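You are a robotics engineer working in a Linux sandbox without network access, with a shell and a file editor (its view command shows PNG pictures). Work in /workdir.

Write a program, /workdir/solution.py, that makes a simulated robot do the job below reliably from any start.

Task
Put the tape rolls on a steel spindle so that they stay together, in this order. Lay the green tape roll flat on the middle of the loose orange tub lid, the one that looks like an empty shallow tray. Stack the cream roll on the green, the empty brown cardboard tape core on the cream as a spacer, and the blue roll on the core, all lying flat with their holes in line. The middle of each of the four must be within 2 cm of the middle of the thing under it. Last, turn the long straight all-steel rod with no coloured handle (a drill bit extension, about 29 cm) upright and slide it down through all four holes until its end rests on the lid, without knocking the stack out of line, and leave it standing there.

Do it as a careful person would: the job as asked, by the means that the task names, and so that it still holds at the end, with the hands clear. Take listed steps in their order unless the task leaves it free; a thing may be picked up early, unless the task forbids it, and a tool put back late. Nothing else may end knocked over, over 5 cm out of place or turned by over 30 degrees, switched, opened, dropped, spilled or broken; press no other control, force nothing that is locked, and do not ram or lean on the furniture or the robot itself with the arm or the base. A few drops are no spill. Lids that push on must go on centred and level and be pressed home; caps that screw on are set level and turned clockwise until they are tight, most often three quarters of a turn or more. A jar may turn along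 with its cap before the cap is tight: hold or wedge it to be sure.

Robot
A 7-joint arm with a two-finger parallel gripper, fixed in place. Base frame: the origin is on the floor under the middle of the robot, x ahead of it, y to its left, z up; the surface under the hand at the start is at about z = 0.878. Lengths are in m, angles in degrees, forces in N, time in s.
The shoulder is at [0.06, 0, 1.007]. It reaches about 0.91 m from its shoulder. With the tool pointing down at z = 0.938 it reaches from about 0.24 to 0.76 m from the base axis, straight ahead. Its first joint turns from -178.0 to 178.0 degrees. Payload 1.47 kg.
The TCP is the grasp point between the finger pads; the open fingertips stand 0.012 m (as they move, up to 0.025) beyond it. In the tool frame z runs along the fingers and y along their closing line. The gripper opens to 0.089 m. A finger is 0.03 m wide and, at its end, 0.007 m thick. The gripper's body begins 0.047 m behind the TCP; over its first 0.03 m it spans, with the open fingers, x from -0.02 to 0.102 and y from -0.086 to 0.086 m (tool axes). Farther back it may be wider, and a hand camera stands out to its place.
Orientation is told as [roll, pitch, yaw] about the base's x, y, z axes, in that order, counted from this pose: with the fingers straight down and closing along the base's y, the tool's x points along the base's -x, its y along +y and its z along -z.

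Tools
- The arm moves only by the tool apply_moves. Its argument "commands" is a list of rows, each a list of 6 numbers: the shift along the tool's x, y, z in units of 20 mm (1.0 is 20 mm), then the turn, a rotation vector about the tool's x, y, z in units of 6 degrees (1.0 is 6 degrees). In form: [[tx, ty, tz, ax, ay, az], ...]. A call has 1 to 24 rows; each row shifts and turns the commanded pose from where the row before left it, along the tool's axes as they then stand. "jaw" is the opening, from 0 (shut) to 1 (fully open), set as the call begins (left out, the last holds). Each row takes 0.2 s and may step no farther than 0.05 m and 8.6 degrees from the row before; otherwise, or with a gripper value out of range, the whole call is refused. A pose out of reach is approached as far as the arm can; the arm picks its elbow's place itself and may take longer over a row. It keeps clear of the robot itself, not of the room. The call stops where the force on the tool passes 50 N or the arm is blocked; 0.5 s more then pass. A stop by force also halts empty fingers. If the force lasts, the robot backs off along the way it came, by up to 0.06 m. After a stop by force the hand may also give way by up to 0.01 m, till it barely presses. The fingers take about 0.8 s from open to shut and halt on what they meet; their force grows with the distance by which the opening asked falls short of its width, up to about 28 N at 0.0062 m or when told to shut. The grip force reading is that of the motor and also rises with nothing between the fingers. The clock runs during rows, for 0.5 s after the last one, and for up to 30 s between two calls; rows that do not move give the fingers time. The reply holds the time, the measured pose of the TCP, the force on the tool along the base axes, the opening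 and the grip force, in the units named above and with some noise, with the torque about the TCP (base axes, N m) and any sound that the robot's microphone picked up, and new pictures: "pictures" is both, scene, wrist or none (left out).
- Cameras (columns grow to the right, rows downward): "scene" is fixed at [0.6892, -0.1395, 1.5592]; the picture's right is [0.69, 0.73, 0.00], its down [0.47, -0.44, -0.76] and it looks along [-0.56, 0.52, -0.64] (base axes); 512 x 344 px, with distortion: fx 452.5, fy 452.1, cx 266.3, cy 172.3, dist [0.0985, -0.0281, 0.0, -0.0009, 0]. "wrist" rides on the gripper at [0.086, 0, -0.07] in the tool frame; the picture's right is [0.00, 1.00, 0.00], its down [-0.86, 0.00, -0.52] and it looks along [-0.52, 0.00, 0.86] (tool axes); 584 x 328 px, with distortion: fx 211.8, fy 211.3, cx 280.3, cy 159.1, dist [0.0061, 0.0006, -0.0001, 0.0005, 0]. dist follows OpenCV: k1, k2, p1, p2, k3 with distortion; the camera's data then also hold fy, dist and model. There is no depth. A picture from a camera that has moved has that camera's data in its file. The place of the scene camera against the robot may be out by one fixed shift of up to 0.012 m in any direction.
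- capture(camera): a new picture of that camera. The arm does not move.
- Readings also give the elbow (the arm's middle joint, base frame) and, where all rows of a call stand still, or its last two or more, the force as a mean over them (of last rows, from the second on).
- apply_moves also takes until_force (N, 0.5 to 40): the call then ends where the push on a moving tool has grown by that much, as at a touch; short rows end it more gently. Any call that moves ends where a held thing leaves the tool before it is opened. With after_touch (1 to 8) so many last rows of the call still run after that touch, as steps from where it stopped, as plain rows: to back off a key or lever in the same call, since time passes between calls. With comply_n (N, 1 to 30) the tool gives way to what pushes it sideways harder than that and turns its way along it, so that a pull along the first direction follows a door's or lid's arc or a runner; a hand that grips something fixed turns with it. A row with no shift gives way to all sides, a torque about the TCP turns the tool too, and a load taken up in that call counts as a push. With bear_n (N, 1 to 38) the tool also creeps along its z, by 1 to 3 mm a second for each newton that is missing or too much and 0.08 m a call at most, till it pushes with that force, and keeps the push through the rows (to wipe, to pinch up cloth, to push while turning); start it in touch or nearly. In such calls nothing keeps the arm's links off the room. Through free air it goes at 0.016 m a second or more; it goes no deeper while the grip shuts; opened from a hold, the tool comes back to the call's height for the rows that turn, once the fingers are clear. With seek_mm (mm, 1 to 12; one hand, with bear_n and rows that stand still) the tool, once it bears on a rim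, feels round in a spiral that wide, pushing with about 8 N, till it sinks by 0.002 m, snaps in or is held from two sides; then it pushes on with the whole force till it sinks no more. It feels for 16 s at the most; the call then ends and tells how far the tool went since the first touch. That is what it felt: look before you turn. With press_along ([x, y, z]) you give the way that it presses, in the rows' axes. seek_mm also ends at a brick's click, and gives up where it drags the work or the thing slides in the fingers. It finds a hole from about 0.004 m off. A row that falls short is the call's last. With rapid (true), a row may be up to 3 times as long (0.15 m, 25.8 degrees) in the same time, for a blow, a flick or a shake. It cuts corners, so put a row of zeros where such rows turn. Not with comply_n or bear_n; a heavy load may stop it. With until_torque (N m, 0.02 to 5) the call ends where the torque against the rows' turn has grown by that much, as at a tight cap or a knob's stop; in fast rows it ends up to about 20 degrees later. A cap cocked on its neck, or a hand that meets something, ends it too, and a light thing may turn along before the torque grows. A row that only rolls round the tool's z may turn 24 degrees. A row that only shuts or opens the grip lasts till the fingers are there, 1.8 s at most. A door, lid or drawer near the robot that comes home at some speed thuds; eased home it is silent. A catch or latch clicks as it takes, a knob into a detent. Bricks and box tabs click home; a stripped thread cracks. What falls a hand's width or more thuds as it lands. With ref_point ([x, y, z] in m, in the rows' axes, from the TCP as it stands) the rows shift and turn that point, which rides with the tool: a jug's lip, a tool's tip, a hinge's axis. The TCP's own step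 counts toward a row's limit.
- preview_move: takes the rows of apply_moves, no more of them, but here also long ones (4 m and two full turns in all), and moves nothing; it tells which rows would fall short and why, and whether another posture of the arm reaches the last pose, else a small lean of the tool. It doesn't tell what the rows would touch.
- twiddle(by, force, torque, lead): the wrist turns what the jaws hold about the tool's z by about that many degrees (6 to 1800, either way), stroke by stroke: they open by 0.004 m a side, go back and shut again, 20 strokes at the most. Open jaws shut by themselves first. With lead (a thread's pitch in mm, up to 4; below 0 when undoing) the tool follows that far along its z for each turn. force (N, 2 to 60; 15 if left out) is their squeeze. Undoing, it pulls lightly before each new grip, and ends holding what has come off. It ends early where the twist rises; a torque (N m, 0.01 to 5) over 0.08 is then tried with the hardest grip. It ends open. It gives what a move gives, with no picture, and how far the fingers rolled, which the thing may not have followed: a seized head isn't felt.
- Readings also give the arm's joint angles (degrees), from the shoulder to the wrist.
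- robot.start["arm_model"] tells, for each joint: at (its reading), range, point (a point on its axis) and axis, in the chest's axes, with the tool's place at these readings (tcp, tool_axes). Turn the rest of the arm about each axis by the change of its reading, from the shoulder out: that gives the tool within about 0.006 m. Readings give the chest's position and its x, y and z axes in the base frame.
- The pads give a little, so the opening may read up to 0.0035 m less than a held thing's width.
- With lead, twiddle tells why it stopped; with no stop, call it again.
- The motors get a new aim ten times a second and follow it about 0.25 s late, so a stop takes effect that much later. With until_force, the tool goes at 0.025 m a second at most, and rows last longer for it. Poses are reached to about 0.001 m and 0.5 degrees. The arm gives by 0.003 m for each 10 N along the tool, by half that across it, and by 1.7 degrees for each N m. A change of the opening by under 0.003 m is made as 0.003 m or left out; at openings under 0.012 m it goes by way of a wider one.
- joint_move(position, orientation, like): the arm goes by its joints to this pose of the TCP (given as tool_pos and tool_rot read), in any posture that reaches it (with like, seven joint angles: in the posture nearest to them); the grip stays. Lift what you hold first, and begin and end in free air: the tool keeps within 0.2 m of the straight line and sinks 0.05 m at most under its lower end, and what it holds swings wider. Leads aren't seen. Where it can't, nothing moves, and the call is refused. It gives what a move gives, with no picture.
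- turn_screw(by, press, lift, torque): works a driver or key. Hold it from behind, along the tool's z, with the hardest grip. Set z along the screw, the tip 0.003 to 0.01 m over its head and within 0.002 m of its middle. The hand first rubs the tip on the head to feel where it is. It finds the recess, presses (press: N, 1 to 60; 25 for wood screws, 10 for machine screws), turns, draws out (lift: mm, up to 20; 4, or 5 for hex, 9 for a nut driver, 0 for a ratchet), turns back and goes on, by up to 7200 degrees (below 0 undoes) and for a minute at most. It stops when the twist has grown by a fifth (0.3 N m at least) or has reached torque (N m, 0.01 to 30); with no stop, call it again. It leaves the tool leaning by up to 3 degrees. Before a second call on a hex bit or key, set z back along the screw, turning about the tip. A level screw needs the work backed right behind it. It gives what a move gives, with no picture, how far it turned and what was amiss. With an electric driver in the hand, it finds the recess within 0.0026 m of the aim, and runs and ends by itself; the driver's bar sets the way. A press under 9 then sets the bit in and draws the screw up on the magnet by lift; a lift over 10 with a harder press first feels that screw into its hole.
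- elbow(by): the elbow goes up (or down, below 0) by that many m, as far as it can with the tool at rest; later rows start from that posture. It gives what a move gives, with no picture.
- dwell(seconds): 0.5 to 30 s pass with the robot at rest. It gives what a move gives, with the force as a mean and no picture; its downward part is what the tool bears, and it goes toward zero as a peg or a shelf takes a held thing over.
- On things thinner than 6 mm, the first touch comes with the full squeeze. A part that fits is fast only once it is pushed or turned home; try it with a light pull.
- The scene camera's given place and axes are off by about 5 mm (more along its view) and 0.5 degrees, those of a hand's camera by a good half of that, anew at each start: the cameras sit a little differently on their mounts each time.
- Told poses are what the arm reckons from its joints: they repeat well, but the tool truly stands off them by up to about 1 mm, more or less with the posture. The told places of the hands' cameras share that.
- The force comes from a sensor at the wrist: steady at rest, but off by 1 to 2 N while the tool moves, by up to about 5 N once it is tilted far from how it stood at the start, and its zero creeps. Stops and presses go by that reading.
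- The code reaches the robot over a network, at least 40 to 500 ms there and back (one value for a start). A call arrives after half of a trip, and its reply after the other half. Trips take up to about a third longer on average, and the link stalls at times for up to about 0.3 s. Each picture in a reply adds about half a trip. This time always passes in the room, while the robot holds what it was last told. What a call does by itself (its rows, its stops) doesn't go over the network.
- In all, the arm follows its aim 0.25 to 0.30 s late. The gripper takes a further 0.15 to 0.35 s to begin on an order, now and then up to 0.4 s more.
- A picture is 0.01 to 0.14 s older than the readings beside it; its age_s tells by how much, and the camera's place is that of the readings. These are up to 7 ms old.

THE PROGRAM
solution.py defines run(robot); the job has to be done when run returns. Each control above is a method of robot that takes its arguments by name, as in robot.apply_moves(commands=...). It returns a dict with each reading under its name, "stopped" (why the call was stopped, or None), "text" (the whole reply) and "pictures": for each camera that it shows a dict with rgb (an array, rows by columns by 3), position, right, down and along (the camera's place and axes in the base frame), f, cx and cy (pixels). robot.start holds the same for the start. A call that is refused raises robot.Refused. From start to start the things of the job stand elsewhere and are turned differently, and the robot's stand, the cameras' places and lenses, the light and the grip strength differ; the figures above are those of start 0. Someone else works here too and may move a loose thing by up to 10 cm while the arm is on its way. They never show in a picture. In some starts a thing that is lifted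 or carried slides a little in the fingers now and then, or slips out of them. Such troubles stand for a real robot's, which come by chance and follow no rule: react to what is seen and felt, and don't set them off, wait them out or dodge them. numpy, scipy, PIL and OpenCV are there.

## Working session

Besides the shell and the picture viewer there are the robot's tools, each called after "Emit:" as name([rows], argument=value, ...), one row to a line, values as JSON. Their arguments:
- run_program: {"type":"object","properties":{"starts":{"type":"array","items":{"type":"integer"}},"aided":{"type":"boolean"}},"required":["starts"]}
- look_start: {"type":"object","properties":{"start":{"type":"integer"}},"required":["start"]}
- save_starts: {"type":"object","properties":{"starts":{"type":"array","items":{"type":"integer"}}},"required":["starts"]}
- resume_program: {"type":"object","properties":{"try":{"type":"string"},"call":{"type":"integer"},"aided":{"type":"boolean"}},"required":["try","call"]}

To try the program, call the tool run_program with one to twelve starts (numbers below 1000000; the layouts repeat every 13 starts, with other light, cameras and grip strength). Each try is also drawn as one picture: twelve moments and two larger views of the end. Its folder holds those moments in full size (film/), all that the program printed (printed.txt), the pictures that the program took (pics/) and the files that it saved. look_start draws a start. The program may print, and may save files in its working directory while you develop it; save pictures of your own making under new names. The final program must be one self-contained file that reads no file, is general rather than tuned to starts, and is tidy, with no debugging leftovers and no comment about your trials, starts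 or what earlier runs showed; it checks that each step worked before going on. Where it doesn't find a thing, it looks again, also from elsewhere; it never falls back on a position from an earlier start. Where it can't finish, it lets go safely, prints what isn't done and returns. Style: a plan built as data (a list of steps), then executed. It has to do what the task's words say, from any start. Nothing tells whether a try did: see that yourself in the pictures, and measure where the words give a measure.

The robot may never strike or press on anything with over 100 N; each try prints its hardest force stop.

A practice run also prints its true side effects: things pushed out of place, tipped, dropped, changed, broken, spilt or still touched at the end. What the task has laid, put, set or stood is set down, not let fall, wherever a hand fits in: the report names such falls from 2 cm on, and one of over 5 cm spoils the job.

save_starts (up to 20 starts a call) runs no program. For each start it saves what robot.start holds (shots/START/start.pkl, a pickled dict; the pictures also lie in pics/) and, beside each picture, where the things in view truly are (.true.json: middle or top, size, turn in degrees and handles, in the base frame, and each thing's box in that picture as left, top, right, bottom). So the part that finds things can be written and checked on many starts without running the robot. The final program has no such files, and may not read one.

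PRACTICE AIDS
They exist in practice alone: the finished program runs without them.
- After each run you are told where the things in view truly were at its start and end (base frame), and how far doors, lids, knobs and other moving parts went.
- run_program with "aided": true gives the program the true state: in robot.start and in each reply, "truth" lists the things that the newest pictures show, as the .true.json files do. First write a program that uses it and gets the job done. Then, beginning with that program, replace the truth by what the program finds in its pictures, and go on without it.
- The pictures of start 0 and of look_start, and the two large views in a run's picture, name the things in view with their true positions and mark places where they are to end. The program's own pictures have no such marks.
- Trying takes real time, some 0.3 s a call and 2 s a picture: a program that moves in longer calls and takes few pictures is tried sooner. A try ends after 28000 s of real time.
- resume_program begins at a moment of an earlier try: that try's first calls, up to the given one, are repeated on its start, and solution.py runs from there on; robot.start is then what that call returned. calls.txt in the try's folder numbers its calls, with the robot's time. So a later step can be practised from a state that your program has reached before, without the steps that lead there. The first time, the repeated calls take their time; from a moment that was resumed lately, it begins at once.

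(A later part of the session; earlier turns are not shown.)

```bash
cd /workdir/dev; cat p2_vision.py p2b_rod.py
```

```text
# ---------------------------------------------------------------- pictures

def estimate_white(rgb):
    """The tint (red, green, blue) of the bright, nearly grey parts of a picture."""
    logs = np.log(rgb.reshape(-1, 3)[::3] + 4.0)
    bright = logs[(logs[:, 1] > np.percentile(logs[:, 1], 70)) & (logs.max(axis=1) < np.log(254))]
    tint = np.zeros(3)
    for reach in (0.3, 0.15, 0.08):
        grey = bright[np.abs(bright - bright[:, 1:2] - tint).max(axis=1) < reach]
        if len(grey) > 50:
            tint = np.median(grey - grey[:, 1:2], axis=0)
    return np.exp(tint)


class View:
    """A white-balanced picture, scaled so that its bright parts are 1, with its camera and, for the hand camera, the hand."""

    def __init__(self, picture, white, mount_error, tool=None, opening=0.0):
        self.tool, self.opening = tool, opening
        axes = np.array([picture["right"], picture["down"], picture["along"]], float).T
        self.told = Pose(np.array(picture["position"], float), Rotation.from_matrix(axes).as_matrix())
        self.correct(mount_error)
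        self.focal = np.array([picture["f"], picture.get("fy", picture["f"])])
        self.middle = np.array([picture["cx"], picture["cy"]])
        self.distortion = np.array(picture.get("dist", np.zeros(5)), float)
        self.size = np.array(picture["rgb"].shape[1::-1])
        image = (cv2.GaussianBlur(picture["rgb"].astype(np.float32), (0, 0), 0.7) + 4) / white
        self.image = (image / np.percentile(image.mean(axis=2), 90)).astype(np.float32)

    def correct(self, mount_error):
        self.camera = self.told @ Pose(mount_error[:3], spin(mount_error[3:]))

    def project(self, points):
        local = self.camera.inner(points)
        ahead = local[..., 2] > 0.02
        x, y = np.moveaxis(local[..., :2] / np.maximum(local[..., 2:], 0.02), -1, 0)
        k1, k2, p1, p2, k3 = self.distortion
        r2 = x * x + y * y
        near = np.minimum(r2, 1.5 * norm(self.size / 2 / self.focal) ** 2)
        gain = 1 + near * (k1 + near * (k2 + near * k3))
        bent = np.stack([x * gain + 2 * p1 * x * y + p2 * (r2 + 2 * x * x),
                         y * gain + 2 * p2 * x * y + p1 * (r2 + 2 * y * y)], axis=-1)
        return np.where(ahead[..., None], bent * self.focal + self.middle, -1000.0)

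    def rays(self, pixels):
        matrix = np.array([[self.focal[0], 0, self.middle[0]], [0, self.focal[1], self.middle[1]], [0, 0, 1]])
        flat = cv2.undistortPoints(np.asarray(pixels, float).reshape(-1, 1, 2), matrix, self.distortion)[:, 0]
        return unit(np.c_[flat, np.ones(len(flat))] @ self.camera.R.T)

    def pixels_per_metre(self, points):
        return self.focal[0] / np.maximum(self.camera.inner(points)[..., 2], 0.02)

    def sample(self, pixels, image=None):
        pixels = pixels.astype(np.float32)
        return cv2.remap(self.image if image is None else image, pixels[..., 0], pixels[..., 1],
                         cv2.INTER_LINEAR, borderMode=cv2.BORDER_REPLICATE)

    def shows(self, points, others=()):
        """Which points are in the picture and hidden neither by the fingers nor by the (name, pose) others."""
        pixels = self.project(points)
        seen = np.all((pixels > 3) & (pixels < self.size - 4), axis=-1)
        if self.tool is not None:
            eye = self.tool.inner(self.camera.p)
            ray = self.tool.inner(points) - eye + 1e-9
            for low, high in finger_boxes(self.opening):
                a, b = (low - 0.001 - eye) / ray, (high + 0.001 - eye) / ray
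                seen &= np.maximum(np.minimum(a, b).max(axis=-1), 0) > np.minimum(np.maximum(a, b).min(axis=-1), 1)
            seen &= pixels[..., 1] < 0.92 * self.size[1]
        for name, pose in others:
            seen &= ~ring_hides(SHAPES[name], pose.inner(self.camera.p), pose.inner(points))
        return seen

    def overhead(self, centre, reach, step):
        """The points of a level square about the centre, and their pixels."""
        axis = np.arange(-reach, reach + step / 2, step)
        points = centre + np.stack([*np.meshgrid(axis, axis), np.zeros((len(axis), len(axis)))], axis=-1)
        return points, self.project(points)


def ring_hides(shape, eye, points):
    """Which points lie behind a ring as seen from the eye, all in the ring's frame."""
    hidden = np.zeros(points.shape[:-1], bool)
    if shape.bore:
        for z in np.linspace(-0.45, 0.5, 6) * shape.height:
            part = (z - eye[2]) / (points[..., 2] - eye[2] + 1e-9)
            radius = norm(eye[:2] + part[..., None] * (points[..., :2] - eye[:2]))
            hidden |= (points[..., 2] < z - 0.004) & (z < eye[2]) & (radius > shape.bore - 0.001) & (
                radius < shape.radius + 0.002)
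    return hidden


def likeness(colours, shape):
    """How much these colours look like the shape's, from 0 to 1."""
    a, b = np.log(colours[..., 0] / colours[..., 1]), np.log(colours[..., 2] / colours[..., 1])
    off_hue = wrap(np.degrees(np.arctan2(b, a)) - heading_of(shape.colour)) / shape.hue_spread
    strength = np.hypot(a, b) / np.hypot(*shape.colour)
    return (np.exp(-0.5 * off_hue ** 2) * ramp(strength, 0.25, 0.7) * (1 - ramp(strength, 2.2, 3.0))
            * ramp(colours.mean(axis=-1), 0.13, 0.2)).astype(np.float32)


# ---------------------------------------------------------------- fitting outlines

CONTRAST = np.array([[0.12, 1, 0], [0.12, -1, -1], [0.12, 0, 1]])      # brightness counts less than colour


@dataclass
class Edges:
    """Points of a shape's outline (own frame), each with the edge found for it in one view."""
    view: View
    points: np.ndarray
    pixels: np.ndarray
    normals: np.ndarray
    noise: np.ndarray
    expected: int

    def misfit(self, pose):
        return np.sum((self.view.project(pose.outer(self.points)) - self.pixels) * self.normals, axis=1) / self.noise


@dataclass
class Fit:
    pose: Pose
    edges: list
    support: float = 0.0      # the share of the visible outline that lies on edges
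    count: int = 0

    @property
    def good(self):
        return self.support > 0.6 and self.count >= 30


def find_edges(view, shape, pose, reach, others):
    """Search across the silhouette and the rim of the bore, up to reach from where the pose puts them."""
    points, normals = shape.outline, shape.normals
    wall_seen = np.sum((pose.inner(view.camera.p) - points) * normals, axis=1) > 0
    points = points + np.where(wall_seen, shape.undercut - shape.height / 2, shape.height / 2)[:, None] * UP
    if shape.bore:
        points = np.vstack([points, shape.outline * shape.rim / shape.radius + shape.height / 2 * UP])
        normals = np.vstack([normals, -normals])
    seen = view.shows(pose.outer(points), others)
    points, normals = points[seen], normals[seen]
    if len(points) < 8:
        return Edges(view, np.zeros((0, 3)), np.zeros((0, 2)), np.zeros((0, 2)), np.zeros(0), len(points))
    pixels = view.project(pose.outer(points))
    along = unit(view.project(pose.outer(points + 0.0005 * np.cross(UP, normals))) - pixels)
    across = along[:, ::-1] * [1, -1]
    across *= np.sign(np.sum((view.project(pose.outer(points + 0.0005 * normals)) - pixels) * across, axis=1))[:, None]
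    scale = view.pixels_per_metre(pose.outer(points))
    span = np.maximum(reach * scale, 2.5)[:, None]
    offsets = np.arange(-np.ceil(span.max()) - 3, np.ceil(span.max()) + 3.1, 0.5)
    line = pixels[:, None] + offsets[:, None] * across[:, None]
    colours = np.mean([view.sample(line + side * along[:, None]) for side in (-1.2, 0, 1.2)], axis=0)
    own = likeness(colours, shape)
    contrast = norm((colours[:, 7:-3] - colours[:, 3:-7]) @ CONTRAST)
    inside, outside, offsets = own[:, 1:-9], own[:, 9:-1], offsets[5:-5]
    score = inside * (1 - 0.6 * outside) * contrast / (contrast + 0.06)
    peak = np.zeros(score.shape, bool)
    peak[:, 1:-1] = (contrast[:, 1:-1] >= contrast[:, :-2]) & (contrast[:, 1:-1] > contrast[:, 2:])
    score = score * peak * (contrast > 0.015) * (np.abs(offsets) <= span)
    best = np.clip(np.argmax(score * np.exp(-(offsets / span) ** 2), axis=1), 1, len(offsets) - 2)
    rows = np.arange(len(points))
    before, top, after = (contrast[rows, best + k] for k in (-1, 0, 1))
    offset = offsets[best] + 0.25 * np.clip((before - after) / (before - 2 * top + after - 1e-9), -1, 1)
    found = score[rows, best] > 0.04
    noise = np.hypot(0.35, shape.roughness * scale)
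    return Edges(view, points[found], (pixels + offset[:, None] * across)[found], across[found], noise[found],
                 len(points))


def fit_shape(views, shape, guess, others=(), reach=0.012, height_spread=0.002, tilt_spread=0.5):
    """Move the guess until the outline lies on edges, keeping its height and tilt within their spreads."""
    spread = np.array([0.03, 0.03, height_spread, *np.radians([tilt_spread, tilt_spread, 30])]) / 4
    change, edges = np.zeros(6), []
    for share in (1.0, 0.7, 0.45, 0.3, 0.2, 0.15):
        edges = [find_edges(view, shape, guess.nudged(change), reach * share, others) for view in views]
        if sum(len(e.points) for e in edges) < 12:
            return Fit(guess, edges)

        def misfit(c):
            pose = guess.nudged(c)
            return np.concatenate([e.misfit(pose) for e in edges])

        slope = np.stack([misfit(change + 1e-5 * d) - misfit(change) for d in np.eye(6)], axis=1) / 1e-5
        for _ in range(4):
            error = misfit(change)
            weight = 1 / (1 + (error / max(1.5, 1.5 * np.median(np.abs(error)))) ** 2) ** 2
            change = change - np.linalg.solve(slope.T * weight @ slope + np.diag(spread ** -2),
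                                              slope.T * weight @ error + change / spread ** 2)
    pose = guess.nudged(change)
    count = int(sum(np.sum(np.abs(e.misfit(pose)) < 2.5) for e in edges))
    return Fit(pose, edges, count / max(sum(e.expected for e in edges), 1), count)


def top_face(shape):
    """Points on the top of a shape, in its own frame."""
    share = (1 + shape.bore / shape.radius) / 2 if shape.bore else 0.8
    return shape.outline * share + shape.height / 2 * UP


def has_own_colour(views, name, pose, others=()):
    """Whether the top face at this pose looks more like this thing than like any other."""
    points = pose.outer(top_face(SHAPES[name]))
    colours = np.vstack([view.sample(view.project(points)[None])[0][view.shows(points, others)] for view in views])
    if len(colours) < 10:
        return False
    votes = {other: likeness(colours, shape).mean() for other, shape in SHAPES.items()}
    return votes[name] > 0.35 and max(votes, key=votes.get) == name


def propose(view, name, centre, reach, count=3):
    """Likely level poses of a thing at the centre's height, from matching its top face to a colour map."""
    shape, step = SHAPES[name], 0.003
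    points, pixels = view.overhead(centre + shape.height / 2 * UP, reach + 0.1, step)
    own = likeness(view.sample(pixels), shape) * np.all((pixels > 0) & (pixels < view.size), axis=-1)
    axis = np.arange(-35, 36) * step
    x, y = np.meshgrid(axis, axis)
    yaws = [0] if shape.bore else range(0, 180, 10)
    scores = []
    for yaw in yaws:
        if shape.bore:
            outside, hole = np.hypot(x, y) - shape.radius, np.hypot(x, y) < shape.bore - 0.008
            face = (outside < 0) & (np.hypot(x, y) > shape.rim)
        else:
            local = np.abs(np.dstack([x, y, 0 * x]) @ turn(UP, yaw)) - shape.outline.max(axis=0)
            outside = local[..., :2].max(axis=-1)
            face, hole = outside < 0, np.zeros(x.shape, bool)
        around = (outside > 0.004) & (outside < 0.018)
        kernel = face / face.sum() - 0.5 * around / around.sum() - 0.5 * hole / max(hole.sum(), 1)
        scores.append(cv2.filter2D(own.astype(np.float32), -1, kernel.astype(np.float32),
                                   borderType=cv2.BORDER_CONSTANT))
    score = np.max(scores, axis=0) * (norm(level(points - centre)) <= reach)
    poses = []
    while len(poses) < count and score.max() > 0.12:
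        best = np.unravel_index(np.argmax(score), score.shape)
        yaw = yaws[int(np.argmax([s[best] for s in scores]))]
        poses.append(Pose(at_height(points[best], centre[2]), turn(UP, yaw)))
        score[norm(points - points[best]) < 0.02] = 0
    return poses


def best_fit(views, name, guesses, others=(), **freedom):
    """The best supported fit of the right colour from these guesses, or None."""
    best = None
    for guess in guesses:
        fit = fit_shape(views, SHAPES[name], guess, others, **freedom)
        if fit.good and has_own_colour(views, name, fit.pose, others):
            if best is None or fit.support * fit.count > best.support * best.count:
                best = fit
            if best.support > 0.85 and best.count > 60:
                break
    return best




# ---------------------------------------------------------------- finding the rod

ACROSS_ROD = np.arange(-26, 27) * 0.001


def bar_marks(brightness, step):
    """How much each cell looks like part of a thin dark bar that runs along the rows, on a light ground."""
    half, gap = round(0.005 / step), round(0.013 / step)
    smooth = cv2.blur(brightness, (round(0.008 / step) | 1, 1))
    across = np.ones((2 * half + 1, 1), np.uint8)
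    light = cv2.dilate(smooth, across)
    ground = np.minimum(np.roll(light, gap, 0), np.roll(light, -gap, 0))
    depth = 1 - cv2.erode(smooth, across) / np.maximum(ground, 0.01)
    return ramp(depth, 0.08, 0.25) * ramp(ground, 0.35, 0.6)


def propose_rod(views, centre, reach, others=(), count=5):
    """Likely level poses of the rod at the centre's height: bars of its length that end where it would."""
    step = 0.002
    layers = []
    for view in views:
        points, pixels = view.overhead(centre, reach + 0.2, step)
        layers.append(np.dstack([view.sample(pixels).mean(axis=2), view.shows(points, others)]).astype(np.float32))
    size, length, stub = len(points), round(ROD_LENGTH / step), round(0.04 / step)
    middle = np.full(2, (size - 1) / 2)
    near = norm(points - centre) <= reach
    found = []
    for yaw in np.arange(0, 180, 2.0):
        R = turn(UP, yaw)
        warp = np.c_[R[:2, :2], middle - R[:2, :2] @ middle]
        turned = [cv2.warpAffine(layer, warp, (size, size), flags=cv2.INTER_LINEAR | cv2.WARP_INVERSE_MAP)
                  for layer in layers]
        marks = sum(bar_marks(layer[..., 0], step) * layer[..., 1] for layer in turned)
        marks = (marks / np.maximum(sum(layer[..., 1] for layer in turned), 1)).astype(np.float32)
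        beyond, shift = cv2.blur(marks, (stub, 3)), (length + stub) // 2 + 3
        score = cv2.blur(marks, (length, 3)) - 0.2 * (np.roll(beyond, shift, 1) + np.roll(beyond, -shift, 1))
        best = np.unravel_index(np.argmax(score * near), score.shape)
        found.append((score[best], Pose(centre + R @ (points[best] - centre), R)))
    poses = []
    for score, pose in sorted(found, key=lambda pair: -pair[0]):
        if score > 0.45 and all(norm(pose.p - other.p) > 0.04 or abs(pose.R[:, 0] @ other.R[:, 0]) < 0.98
                                for other in poses):
            poses.append(pose)
    return poses[:count]


def rod_strip(view, pose, along, others):
    """Brightness on a grid round the rod's axis, a column for each place along it, and which columns are in view."""
    points = pose.outer(np.stack(np.broadcast_arrays(along, ACROSS_ROD[:, None], 0.0), axis=-1))
    return view.sample(view.project(points)).mean(axis=2), view.shows(pose.outer(along[:, None] * [1, 0, 0]), others)


def align_rod(view, guess, others):
    """The guess turned along the bar that it lies on and shifted onto its line of shine, or None."""
    options = []
    for yaw in np.arange(-6, 6.1, 0.4):
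        pose = Pose(guess.p, turn(UP, yaw) @ guess.R)
        strip, seen = rod_strip(view, pose, np.arange(-0.11, 0.09, 0.002), others)
        if seen.sum() >= 30:
            slopes = np.median(np.diff(np.log(strip[:, seen]), axis=0), axis=1)
            options.append((slopes @ slopes, pose, np.r_[0, np.cumsum(slopes)]))
    if not options:
        return None
    _, pose, profile = max(options, key=lambda option: option[0])
    shine = cv2.morphologyEx(profile[:, None], cv2.MORPH_TOPHAT, np.ones((11, 1), np.uint8))[:, 0]
    darkest = ACROSS_ROD[np.argmin(profile)]
    score = np.convolve(shine, np.hanning(9), "same") * (np.abs(ACROSS_ROD - darkest) < 0.014) - 0.02 * profile
    return pose.shifted(ACROSS_ROD[np.argmax(score)] * pose.R[:, 1])


def fit_rod(view, guess, others=()):
    """The rod's pose near the guess, with its x towards the socket, and how well that fits, from 0 to 1."""
    pose = align_rod(view, guess, others)
    if pose is None:
        return guess, 0.0
    along = np.arange(-240, 241) * 0.001
    strip, seen = rod_strip(view, pose, along, others)
    bar = bar_marks(strip, 0.001)[np.abs(ACROSS_ROD) < 0.010].max(axis=0) * seen
    axis = np.log(strip[np.abs(ACROSS_ROD) < 0.0035]).mean(axis=0)[None]
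    notch = ramp(cv2.morphologyEx(axis, cv2.MORPH_BLACKHAT, np.ones((1, 25), np.uint8))[0], 0.1, 0.7) * seen

    def score(choice):
        shoulder, side = choice
        place = (along - along[shoulder]) * side
        shaft, socket, before = ((place > low) & (place <= high) for low, high in (
            (-SHAFT_LENGTH, -0.015), (0, SOCKET_LENGTH), (-SHAFT_LENGTH - 0.04, -SHAFT_LENGTH - 0.01)))
        return (0.55 * np.mean((bar * (1 - notch))[shaft]) + 0.15 * bar[socket].mean() + 0.3 * notch[shoulder]
                - 0.15 * bar[before].mean())

    choices = [(i, np.sign(along[i])) for i in np.flatnonzero(np.abs(np.abs(along) - 0.105) < 0.055)]
    shoulder, side = max(choices, key=score)
    middle = pose.p + (along[shoulder] + side * (SOCKET_LENGTH - ROD_LENGTH / 2)) * pose.R[:, 0]
    return Pose(middle, turn(UP, heading_of(side * pose.R[:, 0]))), score((shoulder, side))
```

```bash
cd /workdir/dev; cat p3_scene.py p4_arm.py p5_bench.py
```

```text
# ---------------------------------------------------------------- measuring the bench

def calibrate(views, fits, table):
    """Fit the hand camera's mounting error, the table's height and the things' poses to all views at once."""
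    names = list(fits)
    spread = np.r_[[0.003] * 3, np.radians([0.3] * 3), 0.02, np.tile([0.02, 0.02, 0.001, 0.1], len(names))] / 4

    def unpack(x):
        for view in views:
            view.correct(x[:6])
        poses = {}
        for name, (dx, dy, dz, yaw) in zip(names, x[7:].reshape(-1, 4)):
            start = fits[name].pose
            poses[name] = Pose(at_height(start.p, table + x[6] + SHAPES[name].height / 2) + [dx, dy, dz],
                               turn(UP, heading_of(start.R[:, 0]) + np.degrees(yaw)))
        return poses

    def misfit(x):
        poses = unpack(x)
        errors = np.concatenate([e.misfit(poses[name]) for name in names for e in fits[name].edges])
        return np.r_[np.sign(errors) * 2 * np.sqrt(np.log1p((errors / 2) ** 2)), x / spread]

    x = least_squares(misfit, np.zeros(len(spread)), x_scale=spread, max_nfev=25).x
    return x[:6], table + x[6], unpack(x)


def raised_points(views, table):
    """Points that stand above the table, by sweeping a level plane through three neighbouring views."""
    main = views[0]
    pixels = np.stack(np.meshgrid(*map(np.arange, main.size)), axis=-1)
    rays = main.rays(pixels).reshape(*pixels.shape[:2], 3)
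    rays = rays / np.maximum(-rays[..., 2:], 0.3)
    heights = table + np.r_[-0.9, -0.6, -0.4, -0.25, -0.15, -0.1, -0.06, -0.04, np.arange(-0.024, 0.26, 0.004)]

    def detail(view):
        grey = np.log(view.image.mean(axis=2))
        return grey - cv2.GaussianBlur(grey, (0, 0), 3)

    def window(image):
        return cv2.GaussianBlur(image, (0, 0), 2.5)

    def point(z):
        return main.camera.p + rays * (main.camera.p[2] - z)[..., None]

    details = [detail(view) for view in views]
    energy = window(details[0] ** 2)
    costs = np.zeros((len(heights), *energy.shape), np.float32)
    for cost, z in zip(costs, heights):
        for view, image in zip(views[1:], details[1:]):
            other = view.sample(view.project(point(z)), image)
            cost += window((other - details[0]) ** 2) / (energy + window(other ** 2) + 0.0005) / (len(views) - 1)
    z, cost = heights[costs.argmin(axis=0)], costs.min(axis=0)
    rival = np.where(np.abs(heights[:, None, None] - z) > 0.025, costs, 9).min(axis=0)
    points = point(z)
    sure = (cost < 0.2) & (rival > 1.5 * cost + 0.05) & (np.abs(details[0]) > 0.04) & (rays[..., 2] < -0.99)
    sure &= (z > table + 0.010) & (z < heights[-1])
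    for view in views:
        sure &= view.shows(points)
    for _ in range(2):
        alike = sum(np.roll(sure, (i, j), (0, 1)) & (np.abs(np.roll(z, (i, j), (0, 1)) - z) < 0.01)
                    for i in range(-3, 4) for j in range(-3, 4))
        sure &= alike >= 8
    return np.unique(np.round(points[sure] / 0.005), axis=0) * 0.005

# ---------------------------------------------------------------- the arm

class Trouble(Exception):
    """A step did not go as planned."""


class Kinematics:
    """The arm's model, for choosing poses that it can reach in an easy, elbow-up posture."""

    def __init__(self, start):
        model = start["arm_model"]
        chest = Pose(np.array(start["chest position"]), np.array(start["chest axes"]).T)
        self.zero, self.limits = np.array(model["at"]), np.array(model["range"])
        self.points = chest.outer(np.array(model["point"]))
        self.axes = unit(np.array(model["axis"]) @ chest.R.T)
        self.tool = chest @ Pose(np.array(model["tcp"]),
                                 Rotation.from_matrix(np.array(model["tool_axes"]).T).as_matrix())

    def bearing(self, point):
        return heading_of(point - self.points[0])

    def twist(self, pose):
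        """Where the hand camera stands round the tool, counted from the side that faces away from the robot."""
        return wrap(heading_of(np.cross(pose.R[:, 1], -UP)) - self.bearing(pose.p))

    def forward(self, joints):
        """The tool's pose, and a point and the axis of each joint."""
        link, points, axes = Pose(np.zeros(3), np.eye(3)), [], []
        for point, axis, R in zip(self.points, self.axes, spin(np.radians(joints - self.zero)[:, None] * self.axes)):
            points.append(link.outer(point))
            axes.append(link.R @ axis)
            link = link @ Pose(point - R @ point, R)
        return link @ self.tool, np.array(points), np.array(axes)

    def solve(self, pose):
        """Joint angles for the pose, well within their ranges, or None."""
        joints = np.array([self.bearing(pose.p), 0, 0, 90, 0, 90, -self.twist(pose)])
        for _ in range(40):
            tool, points, axes = self.forward(joints)
            error = np.r_[pose.p - tool.p, 0.3 * Rotation.from_matrix(pose.R @ tool.R.T).as_rotvec()]
            if norm(error) < 0.0005:
                return joints
            slope = np.vstack([np.cross(axes, tool.p - points).T, 0.3 * axes.T]) * [1, 1, 0, 1, 1, 1, 1]
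            step = np.degrees(slope.T @ np.linalg.solve(slope @ slope.T + 1e-4 * np.eye(6), error))
            joints = np.clip(joints + step * min(1.0, 25 / np.abs(step).max()),
                             self.limits[:, 0] + 8, self.limits[:, 1] - 8)
        return None

    def within_reach(self, pose):
        """The pose, drawn in towards the robot as far as it takes to reach it."""
        inward = -heading(self.bearing(pose.p))
        for distance in np.arange(0, 0.3, 0.02):
            if self.solve(pose.shifted(distance * inward)) is not None:
                return pose.shifted(distance * inward)
        raise Trouble("a pose is out of reach")

    def between(self, start, goal):
        """Poses along a straight line, turning the way round that the wrist's range allows."""
        side = self.bearing(start.p) + self.twist(start)
        change = wrap(self.bearing(goal.p) - self.bearing(start.p)) + self.twist(goal) - self.twist(start)
        upright = turn(UP, -side) @ start.R
        lean = Rotation.from_matrix(turn(UP, -side - change) @ goal.R @ upright.T).as_rotvec()
        count = int(max(norm(goal.p - start.p) / 0.015, abs(change) / 5, np.degrees(norm(lean)) / 5)) + 2
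        return [Pose(start.p + share * (goal.p - start.p), turn(UP, side + share * change) @ spin(share * lean) @ upright)
                for share in np.linspace(0, 1, count)]


class Arm:
    """Moves in base coordinates, and the latest readings."""

    def __init__(self, robot):
        self.robot, self.reply = robot, robot.start
        self.model = Kinematics(robot.start)

    @property
    def tool(self):
        R = Rotation.from_euler("xyz", self.reply["tool_rot"], degrees=True).as_matrix() @ TOOL_DOWN
        return Pose(np.array(self.reply["tool_pos"], float), R)

    @property
    def opening(self):
        return max(self.reply["width"], 0.0)

    def call(self, control, **arguments):
        try:
            self.reply = getattr(self.robot, control)(**arguments)
        except self.robot.Refused as refusal:
            raise Trouble(f"{control} was refused: {refusal}") from refusal
        return self.reply["stopped"]

    def rows(self, poses, speed, turn_speed):
        """Rows along straight lines through the poses, starting and ending gently."""
        path = [self.tool, *poses]
        turns = Rotation.from_matrix([pose.R for pose in path])
        places = np.array([pose.p for pose in path])
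        legs = np.maximum(norm(np.diff(places, axis=0)) / speed,
                          np.degrees((turns[1:] * turns[:-1].inv()).magnitude()) / turn_speed)
        clock = np.r_[0, np.cumsum(legs + 1e-6)]
        steps = np.ones(int(np.ceil(clock[-1] / 0.2)) + 1)
        steps[[0, -1]] = 0.5
        times = np.minimum(clock[-1] * np.cumsum(steps) / steps.sum(), clock[-1])
        rows, here = [], path[0]
        for time, R in zip(times, Slerp(clock, turns)(times).as_matrix()):
            there = Pose(np.array([np.interp(time, clock, column) for column in places.T]), R)
            step, here = here.inverse() @ there, there
            rows.append([*(step.p / 0.02), *(np.degrees(Rotation.from_matrix(step.R).as_rotvec()) / 6)])
        return np.round(rows, 5).tolist()

    def move(self, *poses, speed=0.15, turn_speed=38.0, opening=None, touch=None):
        """Go through the poses. With touch, stop where the push grows by that much and tell if it did."""
        options = {} if opening is None else {"jaw": opening / FULL_OPENING}
        if touch:
            options["until_force"] = touch
        rows = self.rows(poses, speed, turn_speed)
        for first in range(0, len(rows), 24):
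            stopped = self.call("apply_moves", commands=rows[first:first + 24], **options)
            if stopped and touch and "force" in stopped:
                return True
            if stopped:
                raise Trouble(f"the move ended early: {stopped}")
        if norm(self.tool.p - poses[-1].p) > 0.006 or norm((self.tool.R - poses[-1].R).ravel()) > 0.06:
            raise Trouble("the arm fell short of its goal")
        return False

    def swing_to(self, pose):
        """Go by the joints, through free air, into an easy posture."""
        joints = self.model.solve(pose)
        if joints is None:
            raise Trouble("a pose is out of reach")
        angles = Rotation.from_matrix(pose.R @ TOOL_DOWN).as_euler("xyz", degrees=True)
        stopped = self.call("joint_move", position=pose.p.tolist(), orientation=angles.tolist(), like=joints.tolist())
        if stopped:
            raise Trouble(f"the move ended early: {stopped}")

    def grip(self, opening):
        self.call("apply_moves", commands=[[0.0] * 6] * 2, jaw=opening / FULL_OPENING)

    def photograph(self, camera):
        """A picture taken after a moment at rest, so that it agrees with the readings."""
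        self.call("apply_moves", commands=[[0.0] * 6], pictures=camera)
        return self.reply["pictures"][camera]


# ---------------------------------------------------------------- what is known of the bench

COUNTER = 0.878               # about how high the surface under the hand is
TALL, TALLEST = 0.075, 0.22   # what shows above the first height may go on unseen, like clear plastic, to the second


class Bench:
    """Where the things are, as far as is known, and the looks that keep this up to date."""

    def __init__(self, arm):
        self.arm = arm
        picture = arm.reply["pictures"]["wrist"]
        self.eye = arm.tool.inner(np.array(picture["position"], float))
        self.whites = [estimate_white(picture["rgb"])]
        self.mount_error = np.zeros(6)
        self.unsure_way = None    # the way in which pictures tell the camera's place badly, until a touch has told it
        self.table = COUNTER
        self.middle = at_height(arm.tool.p, COUNTER)
        self.clutter = None       # points of everything that is no part of the job
        self.poses, self.homes, self.lost = {}, {}, set()
        self.held, self.in_hand = None, None
        self.rod_set = self.rod_seen = False

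    def rings(self, but=None):
        return [(name, self.poses[name]) for name in RINGS if name != but and name not in self.lost]

    def top(self, name):
        return self.poses[name].p + SHAPES[name].height / 2 * UP

    def lying_on(self, name):
        """The rings that lie on a thing, wholly or in part, the highest first."""
        if name in self.lost or name not in self.poses:
            return []
        under = self.poses[name].outer(body_points(name))
        above = [other for other, pose in self.rings(but=name)
                 if other != self.held and pose.p[2] > under[:, 2].max()
                 and norm(level(under - pose.p)).min() < SHAPES[other].radius - 0.005]
        return sorted(above, key=lambda other: -self.poses[other].p[2])

    def relief(self, floor, but=None):
        """Everything that the hand must keep off, the robot's own column included."""
        column = at_height(self.arm.model.points[0], 1.5) + np.vstack([circle(r, 200) for r in (0.04, 0.08, 0.11)])
        things = [pose.outer(body_points(name)) for name, pose in self.poses.items() if name not in (but, self.held)]
        return Relief(np.vstack([self.clutter, column, *things]), floor)

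    def forget_clutter(self, name, pose):
        """Take the points that belong to a thing of the job out of the clutter."""
        if name == "rod":
            local = np.abs(pose.inner(self.clutter))
            own = np.all(local < [ROD_LENGTH / 2 + 0.012, 0.02, 0.03], axis=1)
        else:
            shape, local = SHAPES[name], pose.inner(self.clutter)
            inside = norm(local[:, :2]) < shape.radius + 0.014 if shape.bore else np.all(
                np.abs(local[:, :2]) < shape.outline.max(axis=0)[:2] + 0.014, axis=1)
            own = inside & (local[:, 2] < shape.height / 2 + 0.02)
        self.clutter = self.clutter[~own]

    def felt_table(self, height):
        """Bring all heights into line with a touch of the table."""
        rise = height - self.table
        self.table, self.clutter = height, self.clutter + rise * UP
        for poses in (self.poses, self.homes):
            poses.update({name: pose.shifted(rise * UP) for name, pose in poses.items()})
        self.mount_error[:3] += rise * self.unsure_way
        self.unsure_way = None

    def look(self):
        picture = self.arm.photograph("wrist")
        if self.clutter is None:
            self.whites.append(estimate_white(picture["rgb"]))
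        if self.held:
            self.poses[self.held] = self.arm.tool @ self.in_hand
        return View(picture, np.median(self.whites, axis=0), self.mount_error, self.arm.tool, self.arm.opening)

    def viewpoint(self, point, camera_side, lean, distance, off_tool=30):
        """A pose from which the camera sees the point, that many degrees off the way that the fingers point."""
        R = facing(camera_side, lean)
        return self.arm.model.within_reach(
            Pose(point - R @ (self.eye + distance * turn([0, 1, 0], -off_tool)[:, 2]), R))

    def overviews(self):
        """Poses that show much of the bench, the most telling first."""
        base = self.arm.model.points[0]
        for aside, twists in ((0, (90, 0, -90)), (30, (-90, 90)), (-30, (90, -90)), (60, (-90,)), (-60, (90,))):
            point = base + turn(UP, aside) @ (at_height(self.middle, self.table) - base)
            for twist in twists:
                yield self.viewpoint(point, self.arm.model.bearing(point) + twist, 15, 0.455)

    def guesses(self, name, view, reach):
        """Poses to fit a thing from: the last known, then level ones nearby at any likely height, then tilted ones."""
        last, half = self.poses[name], SHAPES[name].height / 2
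        yield last
        floors = [self.table] + [self.top(other)[2] for other, _ in self.rings(but=name) if name != "lid"]
        flat = []
        for z in sorted({round(floor + half, 2) for floor in floors} | {round(last.p[2], 2)}):
            flat += propose(view, name, at_height(last.p, z), reach, count=2)
        yield from flat
        if name != "lid":
            for pose in flat:
                for side in range(0, 360, 90):
                    yield Pose(pose.p + 0.012 * UP, turn(heading(side), 20))

    def measure(self, name, view, reach=0.15):
        """Find the lid or a ring in the view, at or within reach of its last place. Tell if it was found."""
        freedom = dict(height_spread=0.03, tilt_spread=20) if name != "lid" else dict(height_spread=0.008)
        fit = best_fit([view], name, self.guesses(name, view, reach), self.rings(but=name), **freedom)
        if fit:
            pose = fit.pose
            self.poses[name] = pose if pose.tilt > 2.5 else Pose(pose.p, turn(UP, heading_of(pose.R[:, 0])))
            self.lost.discard(name)
        return fit is not None

    def still_there(self, name, view):
        """Whether what shows of a thing's outline is where it was; None if too little of it shows."""
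        pose = self.poses[name]
        fit = fit_shape([view], SHAPES[name], pose, self.rings(but=name), reach=0.006, height_spread=0.004)
        if fit.edges[0].expected < 16:
            return None
        return fit.support > 0.5 and norm(fit.pose.p - pose.p) < 0.006

    def notice_changes(self, view, but=None):
        """Follow any uncovered thing that is in full view but no longer where it was."""
        for name, shape in SHAPES.items():
            if name in (but, self.held) or name in self.lost or self.lying_on(name):
                continue
            shown = view.shows(self.poses[name].outer(top_face(shape)), self.rings(but=name)).mean()
            if shown > 0.7 and self.still_there(name, view) is False:
                self.measure(name, view)

    def measure_held_ring(self, view):
        """Measure how the ring sits in the fingers, where it may have slid or swung."""
        name, tool, pad = self.held, self.arm.tool, np.array([0, 0, 0.012])
        swings = [turn([0, 1, 0], angle) for angle in (0, 12, -12, 25, -25)]
        guesses = (tool @ Pose(pad - R @ pad + slide, R) @ self.in_hand for R in swings
                   for slide in ([0, 0, 0], [0, 0, 0.01], [0.012, 0, 0], [-0.012, 0, 0]))
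        fit = best_fit([view], name, guesses, height_spread=0.03, tilt_spread=20)
        if fit is None:
            raise Trouble(f"the {name} ring is not seen in the fingers")
        self.poses[name], self.in_hand = fit.pose, tool.inverse() @ fit.pose

    def measure_covered(self, view):
        """Measure the things under other rings by what shows of their sides, from the top down."""
        for name in sorted(SHAPES, key=lambda name: -self.poses[name].p[2]):
            above = self.lying_on(name)
            if above and name != self.held:
                last = self.poses[name]
                guesses = [last, Pose(at_height(self.poses[above[-1]].p, last.p[2]), last.R)]
                guesses += [last.shifted(0.02 * heading(side)) for side in range(0, 360, 60)]
                fits = (fit_shape([view], SHAPES[name], guess, self.rings(but=name)) for guess in guesses)
                fit = next((fit for fit in fits if fit.support > 0.7 and fit.count >= 20), None)
                if fit and norm(fit.pose.p - last.p) > 0.005:
                    self.poses[name] = fit.pose
```

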